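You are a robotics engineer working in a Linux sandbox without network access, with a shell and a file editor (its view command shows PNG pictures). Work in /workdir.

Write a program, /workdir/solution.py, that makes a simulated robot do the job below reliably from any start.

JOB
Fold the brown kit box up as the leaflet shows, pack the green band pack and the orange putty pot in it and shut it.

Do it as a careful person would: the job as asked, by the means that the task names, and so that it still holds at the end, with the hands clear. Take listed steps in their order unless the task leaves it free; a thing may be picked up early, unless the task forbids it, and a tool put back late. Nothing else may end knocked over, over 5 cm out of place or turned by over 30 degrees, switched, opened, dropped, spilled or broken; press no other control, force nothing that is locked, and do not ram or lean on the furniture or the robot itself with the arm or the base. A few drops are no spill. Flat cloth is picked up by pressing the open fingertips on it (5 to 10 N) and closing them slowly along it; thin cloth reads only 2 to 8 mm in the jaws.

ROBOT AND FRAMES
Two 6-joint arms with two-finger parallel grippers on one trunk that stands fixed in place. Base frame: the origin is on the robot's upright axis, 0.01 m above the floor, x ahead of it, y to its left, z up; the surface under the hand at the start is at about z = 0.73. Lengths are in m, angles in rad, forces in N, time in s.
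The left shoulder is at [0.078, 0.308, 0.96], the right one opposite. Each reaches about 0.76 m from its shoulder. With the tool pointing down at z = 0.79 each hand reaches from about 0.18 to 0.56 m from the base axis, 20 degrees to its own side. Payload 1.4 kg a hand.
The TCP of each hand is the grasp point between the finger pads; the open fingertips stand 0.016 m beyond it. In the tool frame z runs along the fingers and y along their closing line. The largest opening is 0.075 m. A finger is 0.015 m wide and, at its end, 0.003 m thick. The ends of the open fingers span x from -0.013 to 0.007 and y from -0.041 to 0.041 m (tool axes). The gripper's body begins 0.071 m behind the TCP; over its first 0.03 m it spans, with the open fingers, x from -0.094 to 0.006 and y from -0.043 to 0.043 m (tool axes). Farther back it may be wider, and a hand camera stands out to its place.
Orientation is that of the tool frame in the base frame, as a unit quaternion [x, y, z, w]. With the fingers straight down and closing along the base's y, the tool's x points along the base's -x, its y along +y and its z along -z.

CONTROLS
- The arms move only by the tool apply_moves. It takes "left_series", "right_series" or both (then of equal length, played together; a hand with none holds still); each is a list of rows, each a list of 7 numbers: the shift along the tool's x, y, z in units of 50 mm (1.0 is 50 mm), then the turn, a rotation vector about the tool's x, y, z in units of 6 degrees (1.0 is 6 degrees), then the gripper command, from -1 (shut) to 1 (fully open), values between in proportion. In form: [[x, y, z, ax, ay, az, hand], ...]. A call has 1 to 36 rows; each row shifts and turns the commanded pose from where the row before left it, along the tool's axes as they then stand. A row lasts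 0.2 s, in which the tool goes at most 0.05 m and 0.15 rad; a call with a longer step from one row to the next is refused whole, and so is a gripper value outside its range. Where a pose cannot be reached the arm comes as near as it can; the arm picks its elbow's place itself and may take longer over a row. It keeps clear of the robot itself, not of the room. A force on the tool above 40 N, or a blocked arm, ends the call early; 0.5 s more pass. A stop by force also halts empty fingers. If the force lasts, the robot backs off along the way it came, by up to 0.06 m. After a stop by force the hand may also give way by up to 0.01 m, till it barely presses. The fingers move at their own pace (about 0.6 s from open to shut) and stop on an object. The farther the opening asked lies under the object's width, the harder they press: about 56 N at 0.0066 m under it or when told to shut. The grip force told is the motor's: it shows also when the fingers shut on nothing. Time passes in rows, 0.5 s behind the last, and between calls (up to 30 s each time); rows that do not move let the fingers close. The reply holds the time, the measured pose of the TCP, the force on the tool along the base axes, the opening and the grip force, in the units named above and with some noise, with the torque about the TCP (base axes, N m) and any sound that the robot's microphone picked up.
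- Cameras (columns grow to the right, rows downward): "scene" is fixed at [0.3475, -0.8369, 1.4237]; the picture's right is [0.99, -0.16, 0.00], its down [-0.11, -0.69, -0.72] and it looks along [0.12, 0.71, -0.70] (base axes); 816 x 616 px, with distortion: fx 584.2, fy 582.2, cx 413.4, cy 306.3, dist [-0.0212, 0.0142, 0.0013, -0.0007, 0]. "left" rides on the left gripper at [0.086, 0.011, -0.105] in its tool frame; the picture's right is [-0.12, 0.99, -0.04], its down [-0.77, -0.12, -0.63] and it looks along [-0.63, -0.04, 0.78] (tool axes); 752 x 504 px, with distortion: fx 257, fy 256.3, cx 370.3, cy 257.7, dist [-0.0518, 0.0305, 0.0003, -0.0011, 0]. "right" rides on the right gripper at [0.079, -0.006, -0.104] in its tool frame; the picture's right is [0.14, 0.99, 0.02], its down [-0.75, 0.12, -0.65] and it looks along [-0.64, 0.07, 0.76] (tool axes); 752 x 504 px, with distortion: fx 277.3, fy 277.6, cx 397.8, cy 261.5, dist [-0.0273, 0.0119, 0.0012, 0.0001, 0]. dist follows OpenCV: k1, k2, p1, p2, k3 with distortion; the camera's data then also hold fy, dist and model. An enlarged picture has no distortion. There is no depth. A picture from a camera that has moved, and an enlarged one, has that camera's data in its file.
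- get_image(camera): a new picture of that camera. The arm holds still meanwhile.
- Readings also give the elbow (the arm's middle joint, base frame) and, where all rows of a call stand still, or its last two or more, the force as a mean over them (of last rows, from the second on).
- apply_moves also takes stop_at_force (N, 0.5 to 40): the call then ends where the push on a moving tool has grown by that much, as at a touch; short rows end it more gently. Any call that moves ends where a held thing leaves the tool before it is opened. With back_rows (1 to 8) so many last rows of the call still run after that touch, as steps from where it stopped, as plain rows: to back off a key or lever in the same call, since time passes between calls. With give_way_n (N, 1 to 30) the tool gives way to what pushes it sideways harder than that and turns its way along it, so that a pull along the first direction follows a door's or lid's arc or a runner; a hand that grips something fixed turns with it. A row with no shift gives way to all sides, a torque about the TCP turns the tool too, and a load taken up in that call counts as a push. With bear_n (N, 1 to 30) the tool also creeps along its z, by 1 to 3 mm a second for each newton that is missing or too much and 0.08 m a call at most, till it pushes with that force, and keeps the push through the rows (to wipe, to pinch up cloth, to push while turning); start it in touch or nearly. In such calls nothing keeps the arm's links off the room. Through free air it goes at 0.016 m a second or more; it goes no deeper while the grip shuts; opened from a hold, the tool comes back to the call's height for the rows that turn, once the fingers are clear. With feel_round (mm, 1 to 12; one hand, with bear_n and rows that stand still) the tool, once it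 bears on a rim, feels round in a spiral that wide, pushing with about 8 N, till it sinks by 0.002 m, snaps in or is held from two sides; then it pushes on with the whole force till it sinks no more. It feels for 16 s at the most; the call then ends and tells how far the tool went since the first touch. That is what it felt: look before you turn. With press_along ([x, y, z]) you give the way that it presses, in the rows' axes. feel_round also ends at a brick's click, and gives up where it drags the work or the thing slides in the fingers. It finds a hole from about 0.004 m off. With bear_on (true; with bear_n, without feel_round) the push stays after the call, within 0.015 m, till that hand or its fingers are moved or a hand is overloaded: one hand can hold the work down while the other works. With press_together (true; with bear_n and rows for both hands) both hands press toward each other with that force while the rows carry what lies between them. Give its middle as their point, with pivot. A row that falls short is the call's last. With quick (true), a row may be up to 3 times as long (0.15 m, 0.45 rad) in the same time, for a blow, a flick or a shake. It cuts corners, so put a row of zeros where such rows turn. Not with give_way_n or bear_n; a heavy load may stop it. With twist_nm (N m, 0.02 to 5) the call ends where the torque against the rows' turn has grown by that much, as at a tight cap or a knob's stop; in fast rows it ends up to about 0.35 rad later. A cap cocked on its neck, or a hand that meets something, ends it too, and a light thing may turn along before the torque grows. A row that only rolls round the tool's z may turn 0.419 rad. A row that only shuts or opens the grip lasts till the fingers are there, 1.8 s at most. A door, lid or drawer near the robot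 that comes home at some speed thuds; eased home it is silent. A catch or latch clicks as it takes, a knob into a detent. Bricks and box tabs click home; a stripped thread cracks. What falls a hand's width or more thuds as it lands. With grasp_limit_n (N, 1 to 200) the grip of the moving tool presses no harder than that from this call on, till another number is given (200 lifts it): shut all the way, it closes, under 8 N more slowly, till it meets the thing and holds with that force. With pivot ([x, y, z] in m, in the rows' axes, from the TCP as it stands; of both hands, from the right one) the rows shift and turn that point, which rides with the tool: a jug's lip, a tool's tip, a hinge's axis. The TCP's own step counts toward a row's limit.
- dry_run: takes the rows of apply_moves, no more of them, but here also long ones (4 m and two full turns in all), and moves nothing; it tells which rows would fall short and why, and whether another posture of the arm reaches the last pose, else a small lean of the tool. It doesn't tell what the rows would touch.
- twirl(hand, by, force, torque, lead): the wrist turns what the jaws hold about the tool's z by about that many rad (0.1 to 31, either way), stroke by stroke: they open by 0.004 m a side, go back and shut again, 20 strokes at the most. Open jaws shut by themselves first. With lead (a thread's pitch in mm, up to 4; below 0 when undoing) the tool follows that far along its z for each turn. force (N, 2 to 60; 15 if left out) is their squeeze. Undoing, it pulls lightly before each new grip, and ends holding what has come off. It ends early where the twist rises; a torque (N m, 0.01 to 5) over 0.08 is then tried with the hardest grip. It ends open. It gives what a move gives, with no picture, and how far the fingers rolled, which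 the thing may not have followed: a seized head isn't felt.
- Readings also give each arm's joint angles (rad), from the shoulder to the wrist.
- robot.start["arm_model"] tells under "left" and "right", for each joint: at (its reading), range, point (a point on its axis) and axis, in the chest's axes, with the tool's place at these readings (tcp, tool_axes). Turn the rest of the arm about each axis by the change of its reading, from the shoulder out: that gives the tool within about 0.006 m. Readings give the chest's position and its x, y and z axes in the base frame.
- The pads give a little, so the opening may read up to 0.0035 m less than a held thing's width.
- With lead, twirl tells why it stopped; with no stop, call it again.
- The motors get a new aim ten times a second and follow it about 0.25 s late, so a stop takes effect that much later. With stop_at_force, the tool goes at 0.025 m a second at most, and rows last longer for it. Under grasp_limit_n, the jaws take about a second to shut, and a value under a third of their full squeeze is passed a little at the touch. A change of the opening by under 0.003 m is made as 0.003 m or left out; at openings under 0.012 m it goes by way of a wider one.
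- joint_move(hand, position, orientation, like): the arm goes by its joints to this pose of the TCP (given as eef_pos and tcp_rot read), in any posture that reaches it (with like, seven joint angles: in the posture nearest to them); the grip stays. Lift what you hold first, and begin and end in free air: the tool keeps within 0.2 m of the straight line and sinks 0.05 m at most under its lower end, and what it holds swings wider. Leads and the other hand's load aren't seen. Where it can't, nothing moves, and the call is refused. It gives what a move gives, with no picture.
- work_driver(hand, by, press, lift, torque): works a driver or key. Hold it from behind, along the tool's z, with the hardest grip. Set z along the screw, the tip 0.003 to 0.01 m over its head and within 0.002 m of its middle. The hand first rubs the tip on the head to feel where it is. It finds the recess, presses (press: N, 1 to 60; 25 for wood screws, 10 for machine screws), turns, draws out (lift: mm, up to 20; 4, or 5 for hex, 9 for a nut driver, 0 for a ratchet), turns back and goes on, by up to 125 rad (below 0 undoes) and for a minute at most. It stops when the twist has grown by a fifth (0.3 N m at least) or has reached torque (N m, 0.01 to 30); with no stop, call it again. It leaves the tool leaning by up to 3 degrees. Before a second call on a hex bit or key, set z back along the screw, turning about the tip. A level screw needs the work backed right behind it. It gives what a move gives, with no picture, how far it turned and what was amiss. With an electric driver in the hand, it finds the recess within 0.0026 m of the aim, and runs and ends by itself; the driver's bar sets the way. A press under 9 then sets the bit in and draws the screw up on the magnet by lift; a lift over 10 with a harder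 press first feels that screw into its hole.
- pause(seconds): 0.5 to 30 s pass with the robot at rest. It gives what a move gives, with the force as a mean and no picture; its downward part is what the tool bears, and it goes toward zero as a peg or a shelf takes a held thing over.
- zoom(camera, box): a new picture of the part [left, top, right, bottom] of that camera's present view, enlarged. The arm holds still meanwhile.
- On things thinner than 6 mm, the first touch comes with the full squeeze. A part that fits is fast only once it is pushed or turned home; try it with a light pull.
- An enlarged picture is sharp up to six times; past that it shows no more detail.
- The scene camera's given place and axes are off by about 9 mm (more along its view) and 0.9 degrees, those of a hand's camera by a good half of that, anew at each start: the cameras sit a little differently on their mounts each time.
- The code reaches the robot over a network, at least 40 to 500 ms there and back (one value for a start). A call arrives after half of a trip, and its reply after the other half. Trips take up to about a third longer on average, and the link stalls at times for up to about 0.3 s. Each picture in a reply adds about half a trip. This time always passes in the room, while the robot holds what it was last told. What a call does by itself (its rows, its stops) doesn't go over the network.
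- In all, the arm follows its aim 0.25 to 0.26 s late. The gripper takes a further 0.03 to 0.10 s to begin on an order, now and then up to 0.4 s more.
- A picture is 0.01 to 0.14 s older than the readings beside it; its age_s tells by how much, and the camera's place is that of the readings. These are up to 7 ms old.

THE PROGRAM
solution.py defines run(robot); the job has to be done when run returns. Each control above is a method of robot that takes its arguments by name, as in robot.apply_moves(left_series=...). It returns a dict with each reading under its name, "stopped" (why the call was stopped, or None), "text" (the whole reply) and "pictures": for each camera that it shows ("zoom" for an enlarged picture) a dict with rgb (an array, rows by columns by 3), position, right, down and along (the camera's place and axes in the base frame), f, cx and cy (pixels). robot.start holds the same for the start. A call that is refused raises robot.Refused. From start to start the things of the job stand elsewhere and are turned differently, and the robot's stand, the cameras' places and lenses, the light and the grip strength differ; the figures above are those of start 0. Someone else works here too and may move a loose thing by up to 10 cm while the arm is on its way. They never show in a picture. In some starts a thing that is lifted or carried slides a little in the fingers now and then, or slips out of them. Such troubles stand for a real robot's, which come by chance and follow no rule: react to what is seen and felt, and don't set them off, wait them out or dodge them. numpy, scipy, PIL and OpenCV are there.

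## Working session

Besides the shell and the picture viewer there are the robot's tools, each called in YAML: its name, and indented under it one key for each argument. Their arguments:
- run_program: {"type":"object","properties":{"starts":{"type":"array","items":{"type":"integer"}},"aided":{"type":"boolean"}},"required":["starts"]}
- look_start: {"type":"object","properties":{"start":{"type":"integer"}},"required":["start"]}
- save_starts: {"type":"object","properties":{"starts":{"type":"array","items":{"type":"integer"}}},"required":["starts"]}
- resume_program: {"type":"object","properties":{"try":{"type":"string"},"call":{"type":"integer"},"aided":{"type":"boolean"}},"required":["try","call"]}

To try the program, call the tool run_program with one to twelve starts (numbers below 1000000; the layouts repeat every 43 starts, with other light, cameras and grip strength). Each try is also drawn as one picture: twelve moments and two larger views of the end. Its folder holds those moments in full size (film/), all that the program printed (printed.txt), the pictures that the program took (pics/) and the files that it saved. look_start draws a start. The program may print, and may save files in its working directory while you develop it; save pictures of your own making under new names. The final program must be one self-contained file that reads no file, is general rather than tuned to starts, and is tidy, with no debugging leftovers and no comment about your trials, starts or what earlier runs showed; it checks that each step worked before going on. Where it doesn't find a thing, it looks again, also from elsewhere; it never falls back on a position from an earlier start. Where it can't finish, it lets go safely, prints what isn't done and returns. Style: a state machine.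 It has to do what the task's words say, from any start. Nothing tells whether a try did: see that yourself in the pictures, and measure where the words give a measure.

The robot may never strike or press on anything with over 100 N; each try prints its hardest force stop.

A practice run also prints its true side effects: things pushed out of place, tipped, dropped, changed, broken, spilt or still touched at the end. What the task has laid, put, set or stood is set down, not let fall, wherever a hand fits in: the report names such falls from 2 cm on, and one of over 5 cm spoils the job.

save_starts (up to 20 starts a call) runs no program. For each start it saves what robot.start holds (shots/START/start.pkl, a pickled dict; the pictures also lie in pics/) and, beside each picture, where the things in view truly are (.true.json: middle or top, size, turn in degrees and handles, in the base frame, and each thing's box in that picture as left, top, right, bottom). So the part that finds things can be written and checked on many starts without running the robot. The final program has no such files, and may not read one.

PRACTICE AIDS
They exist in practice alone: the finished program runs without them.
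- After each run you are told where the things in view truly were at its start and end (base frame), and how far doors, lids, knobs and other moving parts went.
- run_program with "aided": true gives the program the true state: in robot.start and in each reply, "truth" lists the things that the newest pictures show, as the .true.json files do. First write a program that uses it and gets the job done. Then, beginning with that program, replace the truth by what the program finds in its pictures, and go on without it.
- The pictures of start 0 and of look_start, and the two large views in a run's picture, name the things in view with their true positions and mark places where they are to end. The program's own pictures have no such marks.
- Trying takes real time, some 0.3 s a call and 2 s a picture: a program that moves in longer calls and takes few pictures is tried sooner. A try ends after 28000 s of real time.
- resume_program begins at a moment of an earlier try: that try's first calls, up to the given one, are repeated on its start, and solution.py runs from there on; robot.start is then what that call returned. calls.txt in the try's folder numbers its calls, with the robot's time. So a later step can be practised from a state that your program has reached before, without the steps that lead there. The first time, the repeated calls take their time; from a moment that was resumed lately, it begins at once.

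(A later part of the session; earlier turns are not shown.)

```bash
cd /workdir && cat src/h_skills.py
```

```text
# ----------------------------------------------------------------------------
# Handling card
# ----------------------------------------------------------------------------

PITCH = (-38, 38)
SIGNS = (1, -1)
ON_FLOOR = (-65, 65), (-65, 65)
ON_LID = (-65, 65), (-230, -160)
ANYWHERE = (-76, 76), (-200, 170)
ELASTIC = 11.5
EARS_BENT_BACK = -12
ANY_COVER = {"back": (8, 22, 36, 50, 64, 78, 89), "lid": (16, 31, 46, 61, 76, 90)}
ROLLING = [(74, 40, 15), (84, 48, 20), (88, 50, 42), (88, 45, 82), (90, 55, 125)]
UNROLLED = {"front": (13, 27, 41, 54), "rim": (24,), "inner": (15, 35, 55, 73)}
LET_GO = {"front": (27, 41, 54, 88), "rim": (35, 75), "inner": (20, 45, 68, 104)}


def off_line(stroke, hold):
    """The cost of the turning moment that a stroke's first push has about the holding fingers."""
    return abs((hold.spot - stroke.base.spot(0, stroke.along)) @ stroke.base.axis) * 0.025 * stroke.pushes


class Hands(Rig):
    """The ways in which the robot handles the box."""

    keep = 0.64

    def __init__(self, robot):
        super().__init__(robot)
        self.rehearsed = []

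    def choose(self, *search):
        if self.rehearsed:
            log('planned', *self.rehearsed[0])
            return self.rehearsed.pop(0)
        room, plans = roomiest(*search)
        if room < TIGHT:
            raise NoRoom("the hands have no room for the next step")
        return plans

    def families(self, kind, given, choices, bounds, boxes=None):
        """The families of plans of a kind: one for each combination of the choices."""
        boxes = [self.belief.box] if boxes is None else boxes

        @functools.lru_cache
        def spaces(hand, touching):
            return [self.space(hand, touching, True, box) for box in boxes]

        def stands(plan):
            return ((space, *stand) for space in spaces(plan.hand, plan.touching) for stand in plan.stands(space.box))

        return [(functools.partial(kind, *given, *choice), bounds, stands) for choice in itertools.product(*choices)]

    def holds(self, area, force, folds, kind=Hold):
        """The ways to hold the box down within an area, given in mm, among them the present hold."""
        area, found = np.array(area) * MM, []
        for hand in HANDS:
            way = area.mean(1) - apply(inverse(self.belief.box), SHOULDER[hand])[:2]
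            bearing = bearing_of(way)
            lean = -unit(way) * np.interp(np.linalg.norm(way), (0.42, 0.65), (0, 30))
            bounds = [*area, (bearing - 120, bearing + 120), *((mid - 35, mid + 35) for mid in lean)]
            found += self.families(kind, (hand, force, folds), [], bounds)
        if self.hold and (np.abs(self.hold.spot[:2] - area.mean(1)) < np.ptp(area, axis=1) / 2 + MM).all():
            self.hold.cost, self.hold.force, self.hold.folds = 0, force, folds
            found += self.families(lambda: self.hold, (), [], [])
        return found

    def home_in(self, hand, place):
        """Brings a hand to a place that is given relative to the box, and looks till it is there."""
        for _ in range(3):
            pose, gap = place(self.belief.box)
            self.travel(hand, pose, gap)
            self.look(hand)
            if np.linalg.norm(apply(place(self.belief.box)[0], TIP) - apply(pose, TIP)) < 6 * MM:
                return
        raise Trouble("the hand does not find its place over the box")

    def take_places(self, strokes, area, force, folds=()):
        """Chooses a stroke, holds the box down for it and brings the other hand over its start."""
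        stroke, hold = self.choose(strokes, self.holds(area, force, folds), off_line)
        if hold is not self.hold:
            self.lift_off()
            self.hold_down(hold)
        self.home_in(stroke.hand, stroke.hover)
        return stroke

    def hold_down(self, hold):
        hand = hold.hand
        self.park(OTHER[hand])
        self.home_in(hand, hold.hover)
        self.land(hand, self.belief.box @ hold.local)
        self.felt_height(hand, hold.tip, hold.height)
        self.hold, hold.pose = hold, self.belief.box @ hold.local
        self.move(hand, [self.brace(0 * Z)], 0.01)
        self.where(hand)
        self.belief.loosen_box(3 * MM, 1)

    def brace(self, push):
        """The holding hand's command against a push that is given in the box's frame."""
        hold = self.hold
        force = -0.7 * self.belief.box[:3, :3] @ (push * [1, 1, 0]) - hold.force * Z
        return pressing(hold.hand, hold.pose, force, hold.tip)

    def lift_off(self):
        if self.hold:
            hold, self.hold = self.hold, None
            pose = self.pose(hold.hand)
            self.move(hold.hand, [pose, hold.gap, hold.gap, shifted(pose, (hold.rise + 0.01) * Z)], 0.015)
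            self.belief.loosen_box(4 * MM, 1.5)

    def lower(self, stroke):
        """Brings the fingers down beside the card."""
        hand, box = stroke.hand, self.belief.box
        trim = self.settle(hand, stroke.hover(box)[0])
        self.move(hand, [shifted(stroke.hover(box, up)[0], trim) for up in (0.03, 0)], 0.015, stop_at_force=GUARD)
        log('lowered', round(self.lag(hand)[2] * 1000))
        if self.lag(hand)[2] > 10 * MM:
            raise Trouble("the fingers came down on the card")

    def work(self, stroke, stages, step=0.012):
        """Runs a stroke through these angles and forces, with the holding hand bracing against it."""
        box, rows = self.belief.box, []
        for angle, force in stages:
            rows.append({stroke.hand: stroke.command(box, angle, force),
                         self.hold.hand: self.brace(stroke.station(angle)[3] * force)})
        self.move_together(rows, step)

    def drive(self, stroke, angle, goal, force):
        """Takes a stroke on to the goal, pushing harder as long as the finger falls behind."""
        hand, most = stroke.hand, 2.5 * force + 1
        for _ in range(int((goal - angle) / 6) + 6):
            aim = min(angle + 16, goal)
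            self.work(stroke, [((angle + aim) / 2, force), (aim, force)])
            angle, miss = stroke.progress(self.belief.box, self.pose(hand), self.gap(hand), aim)
            log('drive', round(aim), round(angle), round(force, 1), round(miss * 1000))
            ang(self,hand)
            if angle > goal - 3 or miss > 0.4 * stroke.radius:
                break
            force = np.clip(force + 150 * stroke.radius * np.radians(aim - angle), 0, most)
        return min(angle, goal), force

    def ease_off(self, stroke, angle, force, rest):
        """Lets the crease set, follows the card back to where it rests, and lifts the hand."""
        self.call("pause", seconds=4)
        self.where(stroke.hand)
        ang(self,stroke.hand)
        self.work(stroke, [(angle + (rest - angle) * share, min(force, 3) * (1 - share))
                           for share in np.linspace(0.1, 1, 7)], 0.02)
        self.move(stroke.hand, [stroke.clear(self.belief.box, rest, 10 * MM, up) for up in (0, stroke.lift)], 0.02)
        self.belief.loosen_box(4 * MM, 2)

    def rests(self, peaks):
        """Where creases come to rest after being folded to these angles."""
        return {name: max(angle - ELASTIC, 0) * self.keep for name, angle in peaks.items()}

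    def pushes(self, kind, stages, hinges, keys, depth=0.0):
        panel = PANELS[hinges[-1]]
        edge = [(p - panel.hinge) @ panel.axis for p in panel.outline
                if (p - panel.hinge) @ panel.outward > panel.length - MM]
        along = (-0.015, 0.015) if hinges == FRONT else (min(edge) + 18 * MM, max(edge) - 18 * MM)
        return self.families(kind, (stages, hinges, keys, depth), [HANDS, SIGNS], [PITCH, along, (0.055 if hinges == LID else AJAR, OPEN)])

    def prise(self, hinges, keys, spots, force, peak=42):
        stages = [(angle, force) for angle in np.linspace(0, peak, 7)]
        stroke = self.take_places(self.pushes(Prise, stages[::6], hinges, keys), spots, 18 if hinges == LID else 24)
        hand, belief = stroke.hand, self.belief
        self.land(hand, stroke.hover(belief.box, 0)[0])
        tip = stroke.tip(stroke.gap)
        self.felt_height(hand, tip, -HALF_CARD)
        inward = -stroke.base.outward
        for back, push in ((7 * MM, 0), (2 * MM, 1.5), (-PLAY, 3), (-PLAY, 6), (-PLAY, force + 1)):
            pose = stroke.clear(belief.box, 0, back)[0]
            self.move_together([{hand: pressing(hand, pose, belief.box[:3, :3] @ (push * inward - 0.6 * force * Z), tip),
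                                 OTHER[hand]: self.brace(push * inward)}], 0.01)
        self.where(hand)
        self.expected = stroke.angles(peak * 0.36)
        self.work(stroke, stages[:3], 0.008)
        self.work(stroke, stages[3:], 0.02)
        self.ease_off(stroke, *stages[-1], peak * 0.36)
        self.look(hand)

    def push(self, hinges, keys, spots, peak, force=7.5):
        belief = self.belief
        start = sum(belief.angles[name] for name in hinges)
        panel = PANELS[hinges[-1]]
        depth = apply(panel_frame(hinges[-1], belief.angles), panel.spot(panel.length))[2] - 2 * MM
        stages = [(start, force), (max(start, 90), 4), (peak, 4)]
        stroke = self.take_places(self.pushes(Push, stages, hinges, keys, depth), spots, 24)
        self.lower(stroke)
        self.expected = self.rests(stroke.angles(peak))
        self.expected.update({name: EARS_BENT_BACK for name in stroke.touching if name.endswith(" ear")})
        if start < 60:
            self.work(stroke, [(angle, np.interp(angle, (25, 60), (force, force * 0.6)))
                               for angle in np.linspace(start, 60, 8)])
        self.where(stroke.hand)
        ang(self,stroke.hand)
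        angle, force = self.drive(stroke, max(start, 60), peak, force * 0.45)
        self.ease_off(stroke, angle, force, sum(self.rests(stroke.angles(angle)).values()))
        self.look(stroke.hand)
        return angle

    def tuck(self, ear, spots, peak):
        belief, side = self.belief, PANELS[ear].parent
        start = belief.angles[ear]
        stages = [(start, 1), (max(start, 45), 2), (95, 1.5), (peak, 1.5)]
        strokes = self.families(Tuck, (stages, ear, belief.angles[side]), [HANDS],
                                [(-30, 25), (-9, -2), (-20, 30), (AJAR, OPEN)])
        stroke = self.take_places(strokes, spots, 18)
        self.lower(stroke)
        self.expected = {ear: ANY_ANGLE}
        if start < 50:
            self.work(stroke, [(angle, 1.5) for angle in np.linspace(start, 50, 8)], 0.012)
        self.where(stroke.hand)
        ang(self,stroke.hand)
        angle, force = self.drive(stroke, max(start, 50), peak, 1.2)
        self.ease_off(stroke, angle, force, self.rests({ear: angle})[ear])
        belief.expect(side, min(belief.angles[side], 81), 6)
        self.look(*HANDS)
        return angle

    def roll(self, spots):
        """Rolls the inner wall over the ears, and keeps it there till its tabs have clicked."""
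        belief = self.belief
        clasp, chock = self.choose(
            self.families(Clasp, ("left",), [SIGNS], [(-20, 20), (-0.025, 0.025)]),
            self.families(Chock, ("right", 15), [], [(-0.065, 0.065), (-180, 180), (-35, 35), (-45, -10)]))
        now = np.array([belief.angles[name] for name in FRONT])
        taut = np.minimum(now / self.keep + ELASTIC, ROLLING[-1])
        keys = [now, taut] + [np.maximum(taut, key) for key in ROLLING if (key > taut).any()]
        given = [(sum(now), 1), (150, 3), (185, 3), (270, 0)], keys, clasp.hand, clasp.flip, clasp.pitch, clasp.along
        stroke = self.take_places(self.families(Roll, given, [], [(-16, -8)]), spots, 18)
        self.lower(stroke)
        before = belief.angles
        try:
            self.roll_over(stroke, sum(now), np.clip(sum(taut), 150, 185))
            self.pinch(clasp)
            self.clinch(clasp, chock)
        finally:
            for name in ROLLED:
                belief.expect(name, before[name], 4)
            self.note_tabs()
        self.look(*HANDS)

    def note_tabs(self):
        """After a click the front of the box is finished; without one the wall may have sprung open."""
        self.expected = {} if self.clicked else LET_GO
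        if self.clicked:
            self.locked = tuple(ROLLED)
            for name in ROLLED:
                self.belief.expect(name, {"rim": 81, "inner": 99}.get(name, 89.5), 0.5)

    def roll_over(self, stroke, start, taut):
        """Takes the inner wall down between the sides; where it jams on the ears, it eases off and tries harder."""
        hand, box = stroke.hand, self.belief.box
        self.work(stroke, [(angle, np.interp(angle, (start, taut), (1, 3))) for angle in np.linspace(start, taut, 9)])
        self.where(hand)
        fine(self,hand,*ROLLED)
        for most in (14, 18, 22, 25):
            angle, force = taut, 3.5
            while angle < 240 and force < most:
                aim = angle + 12
                self.work(stroke, [(aim, force)], 0.008)
                angle, miss = stroke.progress(box, shifted(self.pose(hand), 0.35 * MM * force * Z), self.gap(hand), aim)
                log('drive', round(aim), round(angle), round(force, 1), round(miss * 1000))
                if miss > 16 * MM:
                    raise Trouble("the finger has slipped off the inner wall")
                force = max(force + 0.3 * (aim - angle - 3), 1)
            fine(self,hand,*ROLLED)
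            if angle >= 240:
                return
            self.work(stroke, [(angle, 3), (170, 1), (155, 0), (155, 0)], 0.008)
            self.where(hand)
            taut = 150
        raise Trouble("the inner wall jams")

    def unroll(self, spots):
        """Opens a half-rolled wall, which would drag the ears along if it were raised as it is."""
        now = [self.belief.angles[name] for name in FRONT]
        stroke = self.take_places(self.families(Unroll, (now,), [HANDS, SIGNS], [PITCH, (-0.015, 0.015)]), spots, 20)
        self.lower(stroke)
        self.expected = UNROLLED
        self.work(stroke, stroke.stages)
        self.call("pause", seconds=4)
        fine(self,stroke.hand,*ROLLED)
        self.move(stroke.hand, [stroke.clear(self.belief.box, 4, -0.02, up) for up in (0.025, 0.08)], 0.015)
        self.belief.loosen_box(4 * MM, 2)
        self.look(stroke.hand)

    def pinch(self, clasp):
        hand = clasp.hand
        for name, value in ROLLED.items():
            self.belief.expect(name, value, 2)
        self.move_together([{hand: (clasp.pose(self.belief.box), 0.012), OTHER[hand]: self.brace(0 * Z)}],
                           0.008, grasp_limit_n=35)
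        self.move(hand, [SHUT, SHUT, SHUT])
        self.where(hand)
        fine(self,hand,*ROLLED)
        if self.gap(hand) > 9.4 * MM:
            self.move(hand, [SHUT, SHUT, SHUT], grasp_limit_n=200)
            self.where(hand)
            fine(self,hand,*ROLLED)
        if not 4 * MM < self.gap(hand) < 18 * MM or np.linalg.norm(self.lag(hand)) > 15 * MM:
            raise Trouble("the jaws do not hold the rolled wall")

    def bear_down(self, hand, pose, forces):
        self.move(hand, [pressing(hand, shifted(pose, -0.2 * MM * force * Z), -force * Z) for force in forces], 0.008)

    def come_over(self, plan):
        """Brings a hand over its place while the other one hides much of the box."""
        self.travel(plan.hand, *plan.hover(self.belief.box))
        with contextlib.suppress(Unseen):
            self.look(plan.hand)

    def presses(self, hands):
        return self.families(Press, (), [hands], [(-0.06, 0.06), (-180, 180), (-30, 30), (-10, 20)])

    def clinch(self, clasp, chock):
        """One hand keeps the foot of the inner wall in while the other presses the tabs into their slots."""
        belief, hand, other = self.belief, clasp.hand, chock.hand
        self.lift_off()
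        self.come_over(chock)
        self.land(other, belief.box @ chock.local)
        onward = belief.box[:3, 1]
        seat = shifted(belief.box @ chock.local, (chock.slack + PLAY) * onward)

        def chocking(*forces):
            self.move(other, [pressing(other, seat, push * onward - down * Z, chock.tip) for push, down in forces], 0.006)

        chocking((4, 2), (6, 2), (6, chock.force), (3, chock.force))
        self.where(other)
        self.move(hand, [0.03, 0.03, shifted(self.aim(hand), 0.055 * Z)], 0.02, grasp_limit_n=200)
        belief.loosen_box(4 * MM, 2)
        press, _ = self.choose(self.presses([hand] * 2), self.families(Still, (other, self.pose(other)), [], []))
        self.come_over(press)
        fine(self,hand,*FRONT)
        pose = self.land(hand, belief.box @ press.local)
        for push in (7, 9, 11, 12):
            self.bear_down(hand, pose, (6, 12, 20, press.force))
            self.where(hand, other)
            fine(self,hand,*FRONT)
            if not self.clicked:
                chocking((3, 0), (push, 0), (push, 5), (1, 5))
                fine(self,hand,*FRONT)
            if self.clicked:
                break
            self.bear_down(hand, pose, (10,))
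            chocking((3, 0), (push, 0), (push, chock.force), (3, chock.force))
            fine(self,hand,*FRONT)
        self.move(other, [self.pose(other), shifted(chock.hover(belief.box)[0], -8 * MM * onward)], 0.008)
        self.move(hand, [pose, press.hover(belief.box)], 0.012)
        belief.loosen_box(5 * MM, 2)

    def press_home(self):
        """Presses on a rolled wall whose tabs stand in their slots but have not clicked."""
        press, = self.choose(self.presses(HANDS))
        hand, belief = press.hand, self.belief
        self.lift_off()
        self.park(OTHER[hand])
        self.home_in(hand, press.hover)
        pose = self.land(hand, belief.box @ press.local)
        try:
            self.bear_down(hand, pose, (6, 12, 20, press.force, 15, press.force + 2))
            self.move(hand, [pose, press.hover(belief.box)], 0.012)
        finally:
            self.note_tabs()
        self.look(hand)

    def pokes(self, keys, hand, gap=SHUT):
        return self.families(Poke, (keys, gap, hand), [SIGNS], [PITCH, (-0.03, 0.03), (-0.7, 0.7)])

    def follow(self, poke, first, last, step=0.015):
        self.move(poke.hand, [poke.command(self.belief.box, *stage) for stage in poke.leg(first, last)], step)

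    def raise_back(self):
        """Swings the lid up from under its edge, slides down behind it and pushes the back wall upright."""
        belief = self.belief
        now = *_, flap = [belief.angles[name] for name in COVER]
        _, y, z = apply(panel_frame("lid", belief.angles), PANELS["flap"].hinge) / MM
        lean = np.interp(sum(now), (65, 95), (-46, -32))
        keys = [("floor", y - 32, -max(z - 18, 12), now, lean + 7, 0), ("lid", 140, 17, now, lean, 1.5),
                ("lid", 134, 10, (4, 30, flap), lean - 2, 1), ("lid", 131, 0, (14, 34, flap), -50, 0.6),
                ("lid", 131, 0, (19, 37, flap), -62, 0.4), ("lid", 30, 0, (22, 46, flap), -62, 0.5),
                ("lid", 8, 0, (55, 32, flap), -58, 1), ("back", 44, 0, (72, 28, flap), -50, 1.5),
                ("back", 44, -4, (91, 28, flap), -35, 3), ("back", 50, 0, (55, 25, flap), -55, 0),
                ("floor", -200, -65, (45, 22, flap), -45, 0)]
        poke, clamp = self.choose(self.pokes(keys, "right"), self.families(
            Clamp, ({"back": 91, "lid": 29}, "left"), [SIGNS], [PITCH, (-0.05, 0.05), (0, 30)]))
        self.lift_off()
        self.park("right")
        self.home_in("left", clamp.hover)
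        clamp.pose = shifted(belief.box @ clamp.local, self.settle("left", clamp.hover(belief.box)[0]))
        self.move("left", [clamp.pose, SHUT, SHUT], 0.012, grasp_limit_n=8)
        self.hold = clamp
        self.home_in("right", poke.hover)
        self.lower(poke)
        self.expected = {"back": 42, "lid": 22}
        self.follow(poke, 0, 5)
        fine(self,'right',*COVER)
        self.follow(poke, 5, 8)
        self.call("pause", seconds=4)
        fine(self,'right',*COVER)
        self.follow(poke, 8, 10)
        self.lift_off()
        belief.loosen_box(8 * MM, 3)
        self.look("left", "right")

    def shut_lid(self):
        """One hand brings the lid over, with a finger behind the box; the other stops the box and bends the flap in."""
        belief = self.belief
        now = *_, flap = [belief.angles[name] for name in COVER]
        over, bent, entered = (90, 65, flap), (90, 65, 115), (90, 77, 106)
        lean = min(sum(now[:2]) - 118, -36)
        back_keys = [("lid", 70, 25, now, lean, 0), ("lid", 70, 0, now, lean, 0.3),
                     ("lid", 60, 0, (86, max(now[1], 44), flap), -36, 1), ("lid", 56, 0, (90, 61, flap), -35, 1),
                     ("lid", 70, 0, over, -33, 0.8), ("lid", 70, 0, entered, -28, 2.5),
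                     ("lid", 70, 0, (90, 91, 90), -20, 6), ("lid", 70, 60, (90, 90, 90), -20, 0)]
        front_keys = [("floor", 100, -44, now, 33, 0), ("floor", 86, -44, over, 35, 0), ("floor", 118, -65, over, 30, 0),
                      ("flap", 28, 15, over, 25, 0), ("flap", 28, 0, over, 25, 0.5), ("flap", 28, 0, bent, 30, 2),
                      ("flap", 23, 0, entered, 30, 2), ("flap", 15, 25, entered, 25, 0)]
        back, = self.choose(self.pokes(back_keys, "right", OPEN))
        front, = self.choose(self.pokes(front_keys, "left"))
        self.park("right")
        self.home_in("left", front.hover)
        self.lower(front)
        self.follow(front, 0, 1)
        self.home_in("right", back.hover)
        aside = [front.clear(belief.box, 2, 0, up) for up in (0, 0.085)]
        try:
            self.follow(back, 0, 4)
            self.where(*HANDS)
            self.move("left", aside, 0.015)
            self.enter_flap(back, front, self.poise_lid(back, front))
            self.follow(back, 5, 6, 0.008)
            fine(self,'left',*COVER)
            self.follow(back, 6, 7, 0.01)
        finally:
            belief.loosen_box(8 * MM, 3)
            for name, angle in zip(COVER, (60, 45, flap)):
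                belief.expect(name, angle, 5)
            self.move("left", aside[1:], 0.015)
            self.move("right", [back.clear(belief.box, number, 0, 0.02) for number in (3, 2, 0)], 0.015)

    def poise_lid(self, back, front):
        """Holds the lid at the height at which its flap clears the front wall; gives the shift that this takes."""
        belief, over, trim = self.belief, back.angles(4), 0 * Z
        for _ in range(4):
            for name, angle in over.items():
                belief.expect(name, angle, 2 if name == "back" else 5)
            belief.loosen_box(6 * MM, 2)
            self.home_in("left", lambda box: front.clear(box, 3, 0, 0.035))
            short = sum(over[name] - belief.angles[name] for name in COVER[:2])
            if abs(short) < 2.5:
                return trim
            trim = np.clip(trim - np.radians(short) * 0.06 * Z, -0.02, 0.02)
            self.move("right", [shifted(back.command(belief.box, 4, 0.8)[0], trim)], 0.01)
        raise Trouble("the lid does not come to the right height")

    def enter_flap(self, back, front, trim):
        box = self.belief.box

        def backing(number, push):
            pose, _ = back.command(box, *back.leg(number, number)[0])
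            return pressing("right", shifted(pose, trim), 0.7 * push * box[:3, 1])

        self.move_together([{"left": front.command(box, number, force), "right": backing(np.clip(number - 1, 4, 5), force)}
                            for number, force in front.leg(3, 7)], 0.008)
        fine(self,'left',*COVER)

    def grips(self, walls, stand):
        return self.families(Grip, (self.belief.angles,), [walls, HANDS, SIGNS], [(-48, 48), (-0.055, 0.055)],
                             [self.belief.box, self.belief.box_at(stand)])

    def grip_wall(self, grip):
        self.lift_off()
        self.park(OTHER[grip.hand])
        self.home_in(grip.hand, grip.hover)
        box = self.belief.box
        self.move(grip.hand, [grip.hover(box, 0.04), grip.hover(box, 0), (grip.pose(box), SHUT), SHUT], 0.015, grasp_limit_n=30)
        self.where(grip.hand)

    def slide(self, grip, stand):
        box, goal = self.belief.box, self.belief.box_at(stand)
        self.move(grip.hand, [grip.pose(blend(box, goal, share), 0, 2 * MM) for share in np.linspace(0, 1, 6)], 0.012)
        self.where(*HANDS)
        goal = shifted(goal, self.lag(grip.hand) * [1, 1, 0])
        self.move(grip.hand, [grip.pose(goal), grip.hover(goal, 0), AJAR, grip.hover(goal, 0.06)], 0.012)
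        self.belief.expect_box(*goal[:2, 3], stand[2], 6 * MM, 3)

    def shift(self, walls, stand):
        """Slides the box to another stand by one of its upright walls."""
        grip, = self.choose(self.grips(walls, stand))
        self.grip_wall(grip)
        self.slide(grip, stand)
        self.look(grip.hand, "scene")

    def draw_out(self, walls, covered, stand):
        """Draws the blank from under a cloth that lies on these points, while the other hand keeps the cloth in place."""
        belief, way = self.belief, self.belief.box[:3, 1]
        x, y, _ = apply(inverse(belief.box), covered).T
        spot = np.clip(x[y >= np.median(y)].mean(), -0.06, 0.06), y.max() + 8 * MM
        pins = self.families(Pin, (spot, np.ptp(y) + 20 * MM), [], [(60, 120), (-5, 5), (15, 40)])
        pin, grip = self.choose(pins, self.grips(walls, stand))
        hand = pin.hand
        self.grip_wall(grip)
        self.home_in(hand, pin.hover)
        start = shifted(self.land(hand, belief.box @ pin.local), 2 * MM * Z)
        end = shifted(start, -pin.length * way)
        pinning = pressing(hand, shifted(end, -4 * MM * Z), -pin.force * Z)
        self.move(hand, [start, end, SHUT, SHUT, pinning], 0.006, grasp_limit_n=30)
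        self.where(hand)
        fine(self,hand,'flap')
        self.slide(grip, stand)
        fine(self,hand,'flap')
        self.move(hand, [end, pin.gap, pin.gap, pin.gap, *(shifted(start, up * Z) for up in (5 * MM, 0.08))], 0.012)
        self.look(grip.hand, "scene")

    def viewpoint(self, hand, target, turn, sway, height):
        peer, = self.choose(self.families(Peer, (hand, target, turn, sway, height), [], [(-0.05, 0.2), (5, 38), (0, 0.08)]))
        return peer.pose

    def calibrate(self, hand):
        self.park(OTHER[hand])
        views = []
        for spot, turn, sway, height in (((0, 0, 0), 70, 15, 0.16), ((0.04, 0, 0), 0, 0, 0.19),
                                         ((0.06, 0.04, 0), -70, -15, 0.1)):
            self.travel(hand, self.viewpoint(hand, apply(self.belief.box, spot), turn, sway, height), OPEN)
            views.append(self.picture(hand))
        find_fingertips(self.belief, hand, views)
        for view in views:
            self.take_in([view], {})
        return views
```

```bash
cd /workdir && cat src/g_strokes.py
```

```text
# ----------------------------------------------------------------------------
# Strokes: where a hand is, in the box's frame, at each angle of the panel that it folds
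# ----------------------------------------------------------------------------

PLAY = 4 * MM
FINGER = 3 * MM
AJAR = 0.04
FRONT = ("front", "rim", "inner")
FRONT_EARS = ("near front ear", "far front ear")
ROLLED = {"front": 89, "rim": 57, "inner": 122, "near": 88, "far": 88, "near front ear": 90, "far front ear": 90}
COVER = ("back", "lid", "flap")
LID = ("lid",)


class Plan:
    """A way to use a hand: the panels that its fingers may touch, distances of its own to be kept,
    and further poses and openings that the other hand must leave room for."""

    touching, spare, poses = (), (), ()


class Still(Plan):
    """A shut hand that stays where it is."""

    cost, spare = 0, [AMPLE]

    def __init__(self, hand, pose):
        self.hand, self.poses = hand, [(pose, SHUT)]

    def __repr__(self):
        return "Still"

    def stands(self, box):
        return []


class Hold(Plan):
    """Shut fingers that press flat card onto the table."""

    height, gap, rise = HALF_CARD, SHUT, 0.03

    def __init__(self, hand, force, folds, x, y, yaw, lean_x, lean_y):
        self.folds = folds
        rot = spin((-lean_y, lean_x, 0), 1) @ attitude(yaw)
        self.hand, self.force, self.spot, self.tip = hand, force, np.array([x, y, 0]), lowest_tip(rot)
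        self.local = tip_pose(self.spot + self.height * Z, rot, self.tip)
        self.cost = (5 + (lean_x ** 2 + lean_y ** 2) / 160) * MM

    def __repr__(self):
        return f"Hold {self.hand} {(self.spot[:2]*1000).round()} lean {np.degrees(-self.local[:2,2]).round()} x {self.local[:2,0]}"

    def hover(self, box):
        return shifted(box @ self.local, self.rise * Z), self.gap

    def stands(self, box):
        yield box @ self.local, self.gap, (), pressing(self.hand, box @ self.local, -self.force * Z, self.tip)
        yield *self.hover(box), ()
        if self.folds:
            yield box @ self.local, SHUT, self.folds


class Pin(Hold):
    """Parted fingers, leaning away from a cloth, slide off the flap, gather the cloth and press it onto the table."""

    gap, rise, touching = 0.06, 0.05, ("cloth",)

    def __init__(self, start, length, *attitude):
        super().__init__("right", 10, (), *start, *attitude)
        self.length = length

    def stands(self, box):
        return [*super().stands(box), (box @ shifted(self.local, -self.length * Y), self.gap, ())]


class Peer(Plan):
    """An open hand that shows its camera a target from above."""

    def __init__(self, hand, target, turn, sway, height, back, lean, higher):
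        way = unit((target - SHOULDER[hand]) * [1, 1, 0])
        bearing = bearing_of(way)
        rot = spin(way, sway) @ attitude(bearing + turn, bearing + 180, lean)
        self.hand, self.pose = hand, tip_pose(target - way * back + (height + higher) * Z, rot)
        self.cost = (abs(back) + higher) / 10 + abs(lean) * 0.1 * MM

    def __repr__(self):
        return "Peer"

    def stands(self, box):
        return [(self.pose, OPEN, ())]


class Stroke(Plan):
    """The jaws stand across the hinge of a base panel; the outer finger is the one beyond it."""

    radius = 38 * MM
    pushes = 0.0
    berth, lift = 8 * MM, 0.04

    def __init__(self, stages, base, hand, flip, pitch, along):
        self.stages, self.base, self.hand, self.flip, self.along = stages, PANELS[base], hand, flip, along
        across = flip * self.base.outward
        self.upright = spin(self.base.outward, pitch) @ np.array([np.cross(Z, across), across, -Z]).T
        self.cost = pitch ** 2 / 130 * MM + abs(along) * 0.03
        self.text = f"{type(self).__name__} {hand} {base} at{along*1000:.0f} f{flip:.0f} p{pitch:.0f}"

    def __repr__(self):
        return self.text + f" g{(getattr(self,'gap',0) or 0)*1000:.0f}"

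    def attitude(self, lean):
        return spin(self.base.axis, lean) @ self.upright

    def outer_tip(self, gap):
        return lowest_tip(self.upright, self.flip * gap / 2)

    def inner_tip(self, gap):
        return self.outer_tip(-gap)

    def command(self, box, angle, force):
        """The pose and opening under which the working finger pushes with this force."""
        point, rot, gap, way = self.station(angle)
        pose = box @ tip_pose(point + way * [1, 1, 0] * PLAY * min(force, 1), rot, self.tip(gap))
        return pressing(self.hand, pose, box[:3, :3] @ way * force, self.tip(gap)), gap

    def clear(self, box, angle, back, up=0.0):
        """The pose and opening with the working finger drawn back from the card."""
        point, rot, gap, way = self.station(angle)
        return box @ tip_pose(point - unit(way * [1, 1, 0]) * back + up * Z, rot, self.tip(gap)), gap

    def stands(self, box):
        for angle, force in self.stages:
            yield *self.clear(box, angle, 0), self.angles(angle), self.command(box, angle, force)[0]
        for stand in (self.hover(box, 0), self.hover(box)):
            yield *stand, self.angles(self.stages[0][0])

    def hover(self, box, up=0.035):
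        return self.clear(box, self.stages[0][0], self.berth, up)

    def progress(self, box, pose, gap, near):
        tip, angles = apply(inverse(box) @ pose, self.tip(gap)), near + np.arange(-40, 21)
        misses = [np.linalg.norm(point + way * [1, 1, 0] * PLAY - tip)
                  for point, _, _, way in map(self.station, angles)]
        return angles[np.argmin(misses)], min(misses)


class Push(Stroke):
    """The outer finger carries the edge of the last of some hinged panels up and over."""

    def __init__(self, stages, hinges, keys, depth, hand, flip, pitch, along, gap, lean=-7):
        super().__init__(stages, hinges[-1], hand, flip, pitch, along)
        self.lean, self.gap, self.hinges, self.depth = lean, gap, hinges, depth
        self.pushes = stages[0][1]
        self.keys, self.tip = np.array(keys, float), self.outer_tip
        self.touching = hinges + tuple(name for name in PANELS if name.endswith(" ear") and PANELS[name].parent in hinges)
        if hinges == LID:
            self.touching, self.berth, self.lift = COVER, 25 * MM, 0.1

    def angles(self, angle):
        return {name: np.interp(angle, self.keys.sum(1), key) for name, key in zip(self.hinges, self.keys.T)}

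    def station(self, angle):
        pose, rot = panel_frame(self.hinges[-1], self.angles(angle)), self.attitude(self.lean)
        edge = apply(pose, self.base.spot(self.base.length, self.along, -HALF_CARD))
        depth = np.interp(angle, (60, 90), (min(self.depth, 14 * MM), 14 * MM))
        point = edge - depth * spin(self.base.axis, max(angle, 90 + self.lean)) @ self.base.outward
        return point, rot, self.gap, spin(self.base.axis, max(angle, 90 - angle / 3)) @ Z


class Prise(Push):
    """The outer fingertip presses against the cut edge of flat card and lifts it by friction."""

    def station(self, angle):
        return *super().station(angle)[:3], spin(self.base.axis, 90 + max(angle - 16, -angle / 4)) @ Z


class Poke(Stroke):
    """The tips of shut fingers follow the outside of back wall, lid and flap; the keys' numbers stand for angles.

    A key is a panel, the tips' distances in mm from its hinge and off its outer face, the three
    angles, the hand's lean to the front and its force.
    """

    touching = COVER + FRONT

    def __init__(self, keys, gap, hand, flip, pitch, along, sway):
        super().__init__([(number, key[-1]) for number, key in enumerate(keys)], "lid", hand, flip, pitch, along)
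        self.keys, self.gap, self.sway = keys, gap, sway
        self.cost += abs(along) * 0.3 + sway ** 2 * 10 * MM
        self.text += f' s{sway:.1f}'

    def tip(self, gap):
        return TIP - self.flip * gap / 2 * Y

    def between(self, number, column):
        first = min(int(number), len(self.keys) - 2)
        a, b = (np.array(column(key), float) for key in self.keys[first:first + 2])
        return a + (b - a) * (number - first)

    def angles(self, number):
        return dict(zip(COVER, self.between(number, lambda key: key[3])))

    def station(self, number):
        def spot(key):
            pose = panel_frame(key[0], self.angles(number))
            point = apply(pose, PANELS[key[0]].spot(key[1] * MM, 0, -key[2] * MM - HALF_CARD - FINGER))
            return point + self.along * X, pose[:3, 2]

        point, way = self.between(number, spot)
        lean = self.between(number, lambda key: key[4])
        return point, self.attitude(lean) @ spin(Y, self.sway * (abs(lean) - 30)), self.gap, way

    def hover(self, box, up=0.035):
        return self.clear(box, 0, 0, up)

    def leg(self, first, last):
        """The stages from one key to another."""
        return [(number, self.between(number, lambda key: key[5])) for number in np.arange(first, last + 0.1, 0.25)]


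class Tuck(Stroke):
    """The straight edge of the outer finger takes an ear round; it starts low, to spare the side."""

    radius = 42 * MM

    def __init__(self, stages, ear, side_angle, hand, pitch, lean, turn, gap):
        self.name, self.ear, self.side = ear, PANELS[ear], PANELS[ear].parent
        flip = PANELS[self.side].axis @ self.ear.outward
        super().__init__(stages, self.side, hand, flip, flip * pitch, 0.0)
        self.touching, self.tip, self.side_angle = (ear, self.side), self.outer_tip, side_angle
        self.lean, self.gap, self.turned = lean, gap, spin(Z, -flip * turn) @ self.upright
        self.cost += abs(turn) * 0.2 * MM + (lean + 9) * MM + 0.3 * (gap - AJAR)
        self.text += f" t{turn:.0f} l{lean:.0f}"

    def angles(self, angle):
        rest = self.side_angle
        sides = rest, min(rest + 7, 96), min(rest + 5, 91.5), min(rest, 91.5)
        return {self.side: np.interp(angle, (0, 15, 60, 100), sides), self.name: angle}

    def station(self, angle):
        pose = panel_frame(self.name, self.angles(angle))
        way, outward = pose[:3, 2], pose[:3, :3] @ self.ear.outward
        rot = spin(self.base.axis, np.interp(angle, (110, 155), (self.lean, 9))) @ self.turned
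        height = np.interp(angle, (20, 60, 125, 155), (20 * MM, 28 * MM, 18 * MM, 14 * MM))
        length = (0.048 - height) / -rot[2, 2]
        edge = np.array([(0.007, self.flip * back * (FINGER + 0.2 * up), TIP[2] - up)
                         for up in (length, 0) for back in (0, 1)])
        edge = (edge - self.tip(0)) @ rot.T
        spot = apply(pose, self.ear.spot(self.radius, 0, -HALF_CARD) + 20 * MM * self.base.outward)
        point = np.linalg.solve([way, outward, Z], [way @ spot - (edge @ way).max(),
                                                    outward @ (spot - edge[0]), height])
        return point, rot, self.gap, way

    def hover(self, box, up=0.06):
        overhang = min(up, 0.035) / np.tan(np.radians(min(self.side_angle, 90)))
        return self.clear(box, self.stages[0][0], 11 * MM + overhang, up)


class Roll(Push):
    """The inner finger takes the inner wall over and down while the outer one backs the front wall."""

    def __init__(self, stages, keys, hand, flip, pitch, along, lean):
        super().__init__(stages, FRONT, keys, None, hand, flip, pitch, along, None, lean)
        self.tip, self.touching = self.inner_tip, FRONT + FRONT_EARS

    def station(self, angle):
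        pose = panel_frame("inner", self.angles(angle))
        lean = self.lean * np.interp(angle, (90, 150, 180, 235, 268), (0.5, 1, 1, 0.45, 0))
        across = spin(self.base.axis, lean) @ Y
        radius = np.interp(angle, (100, 150, 215, 250), (29, 39, 39, 30)) * MM
        point = apply(pose, self.base.spot(radius, self.along, -HALF_CARD))
        point = point + across * np.interp(angle - lean, (150, 200), (FINGER, 0))
        wall = PANELS["front"].hinge[1] + HALF_CARD + np.interp(angle, (90, 150, 200, 250), (50 * MM, 25 * MM, 14 * MM, 3 * MM))
        wall = max(wall, apply(pose, self.base.hinge)[1] + 6 * MM)
        way = spin(self.base.axis, np.clip(min(self.angles(angle)["front"] + 100, 180), angle - 30, 1.5 * angle - 45)) @ Z
        return point, self.attitude(lean), np.clip((wall - point[1]) / across[1], 13 * MM, OPEN), way


class Unroll(Stroke):
    """Shut fingers push a half-rolled wall open by its edge and press it flat; the keys' numbers stand for angles."""

    touching, gap = FRONT + FRONT_EARS, SHUT

    def __init__(self, now, hand, flip, pitch, along):
        super().__init__(list(enumerate((1, 2, 3, 3, 7))), "inner", hand, flip, pitch, along)
        self.keys, self.tip = np.array([now, (now[0] / 2, *now[1:]), (0, *now[1:]), (0, 10, 40), (0, 0, 0)]), self.outer_tip

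    def angles(self, number):
        return {name: np.interp(number, range(5), key) for name, key in zip(FRONT, self.keys.T)}

    def station(self, number):
        edge = apply(panel_frame("inner", self.angles(number)), self.base.spot(self.base.length, self.along, HALF_CARD))
        way = spin(X, np.interp(number, (2, 3, 4), (0, -25, -90))) @ Y
        return edge - 14 * MM * np.cross(X, way) - 2 * FINGER * way[1] * Y, self.upright, SHUT, way


class Clasp(Stroke):
    """The jaws pinch the rolled wall together."""

    def __init__(self, hand, flip, pitch, along):
        super().__init__((), "inner", hand, flip, pitch, along)
        self.touching, self.pitch = FRONT + FRONT_EARS, pitch

    def pose(self, box, up=0.0):
        return box @ tip_pose((self.along, 78 * MM, 32 * MM + up), self.attitude(-1))

    def stands(self, box):
        return [(self.pose(box, up), 0.02, ROLLED) for up in (0, 0.04)]


class Chock(Hold):
    """Shut fingers stand on the floor against the foot of the inner wall."""

    def __init__(self, hand, force, x, *attitude):
        super().__init__(hand, force, (), x, 0.06, *attitude)
        fingers = apply(self.local, hand_parts(SHUT)[:2])
        self.slack = 73.5 * MM - fingers[:, :4, 1].max()
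        self.cost = self.cost / 3 + 3 * max(fingers[..., 1].max() - fingers[:, :4, 1].max(), 0)

    def stands(self, box):
        return [(shifted(pose, -5 * MM * box[:3, 1]), gap, ROLLED, *commands) for pose, gap, _, *commands in super().stands(box)]


class Press(Hold):
    """The flat ends of shut fingers press on the ridge of the rolled wall."""

    height = 57.5 * MM

    def __init__(self, hand, x, *attitude):
        super().__init__(hand, 27, (), x, 0.075, *attitude)
        rot = self.local[:3, :3]
        self.touching, self.tip, self.local = FRONT + FRONT_EARS, TIP, tip_pose(self.spot + self.height * Z, rot)
        breadth = np.abs(rot[1, :2]) @ (11 * MM, 2 * FINGER)
        self.cost = self.cost / 2 + 4 * (12.6 * MM - breadth) + 0.1 * max(-rot[1, 2] - 0.09, 0)


class Grip(Stroke):
    """The jaws hold a wall upright by its faces."""

    def __init__(self, angles, wall, hand, flip, pitch, along):
        super().__init__((), wall, hand, flip, pitch, along)
        self.touching, self.overhang = (wall,), 30 * MM * np.cos(np.radians(angles[wall]))

    def pose(self, box, out=0.0, up=0.0):
        return box @ tip_pose(self.base.spot(out, self.along, 26 * MM + up), self.upright)

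    def hover(self, box, up=0.045):
        return self.pose(box, self.overhang, up), AJAR

    def stands(self, box):
        return [(*self.hover(box, up), ()) for up in (0, 0.045)]


class Clamp(Stroke):
    """The jaws hold the box by the top of its finished front wall, leaning away from the lid."""

    touching = FRONT + FRONT_EARS
    force, tip, gap, rise = 3, TIP, 0.032, 0.04

    def __init__(self, folds, hand, flip, pitch, along, lean):
        super().__init__((), "front", hand, flip, pitch, along)
        self.folds, self.spot = folds, np.array([along, 78 * MM, 42 * MM])
        self.local = tip_pose(self.spot, self.attitude(-lean))
        self.cost += lean * 0.3 * MM
        self.text += f" l{lean:.0f}"

    def hover(self, box):
        return shifted(box @ self.local, self.rise * Z), self.gap

    def stands(self, box):
        return [(box @ self.local, self.gap, self.folds), (*self.hover(box), ())]
```

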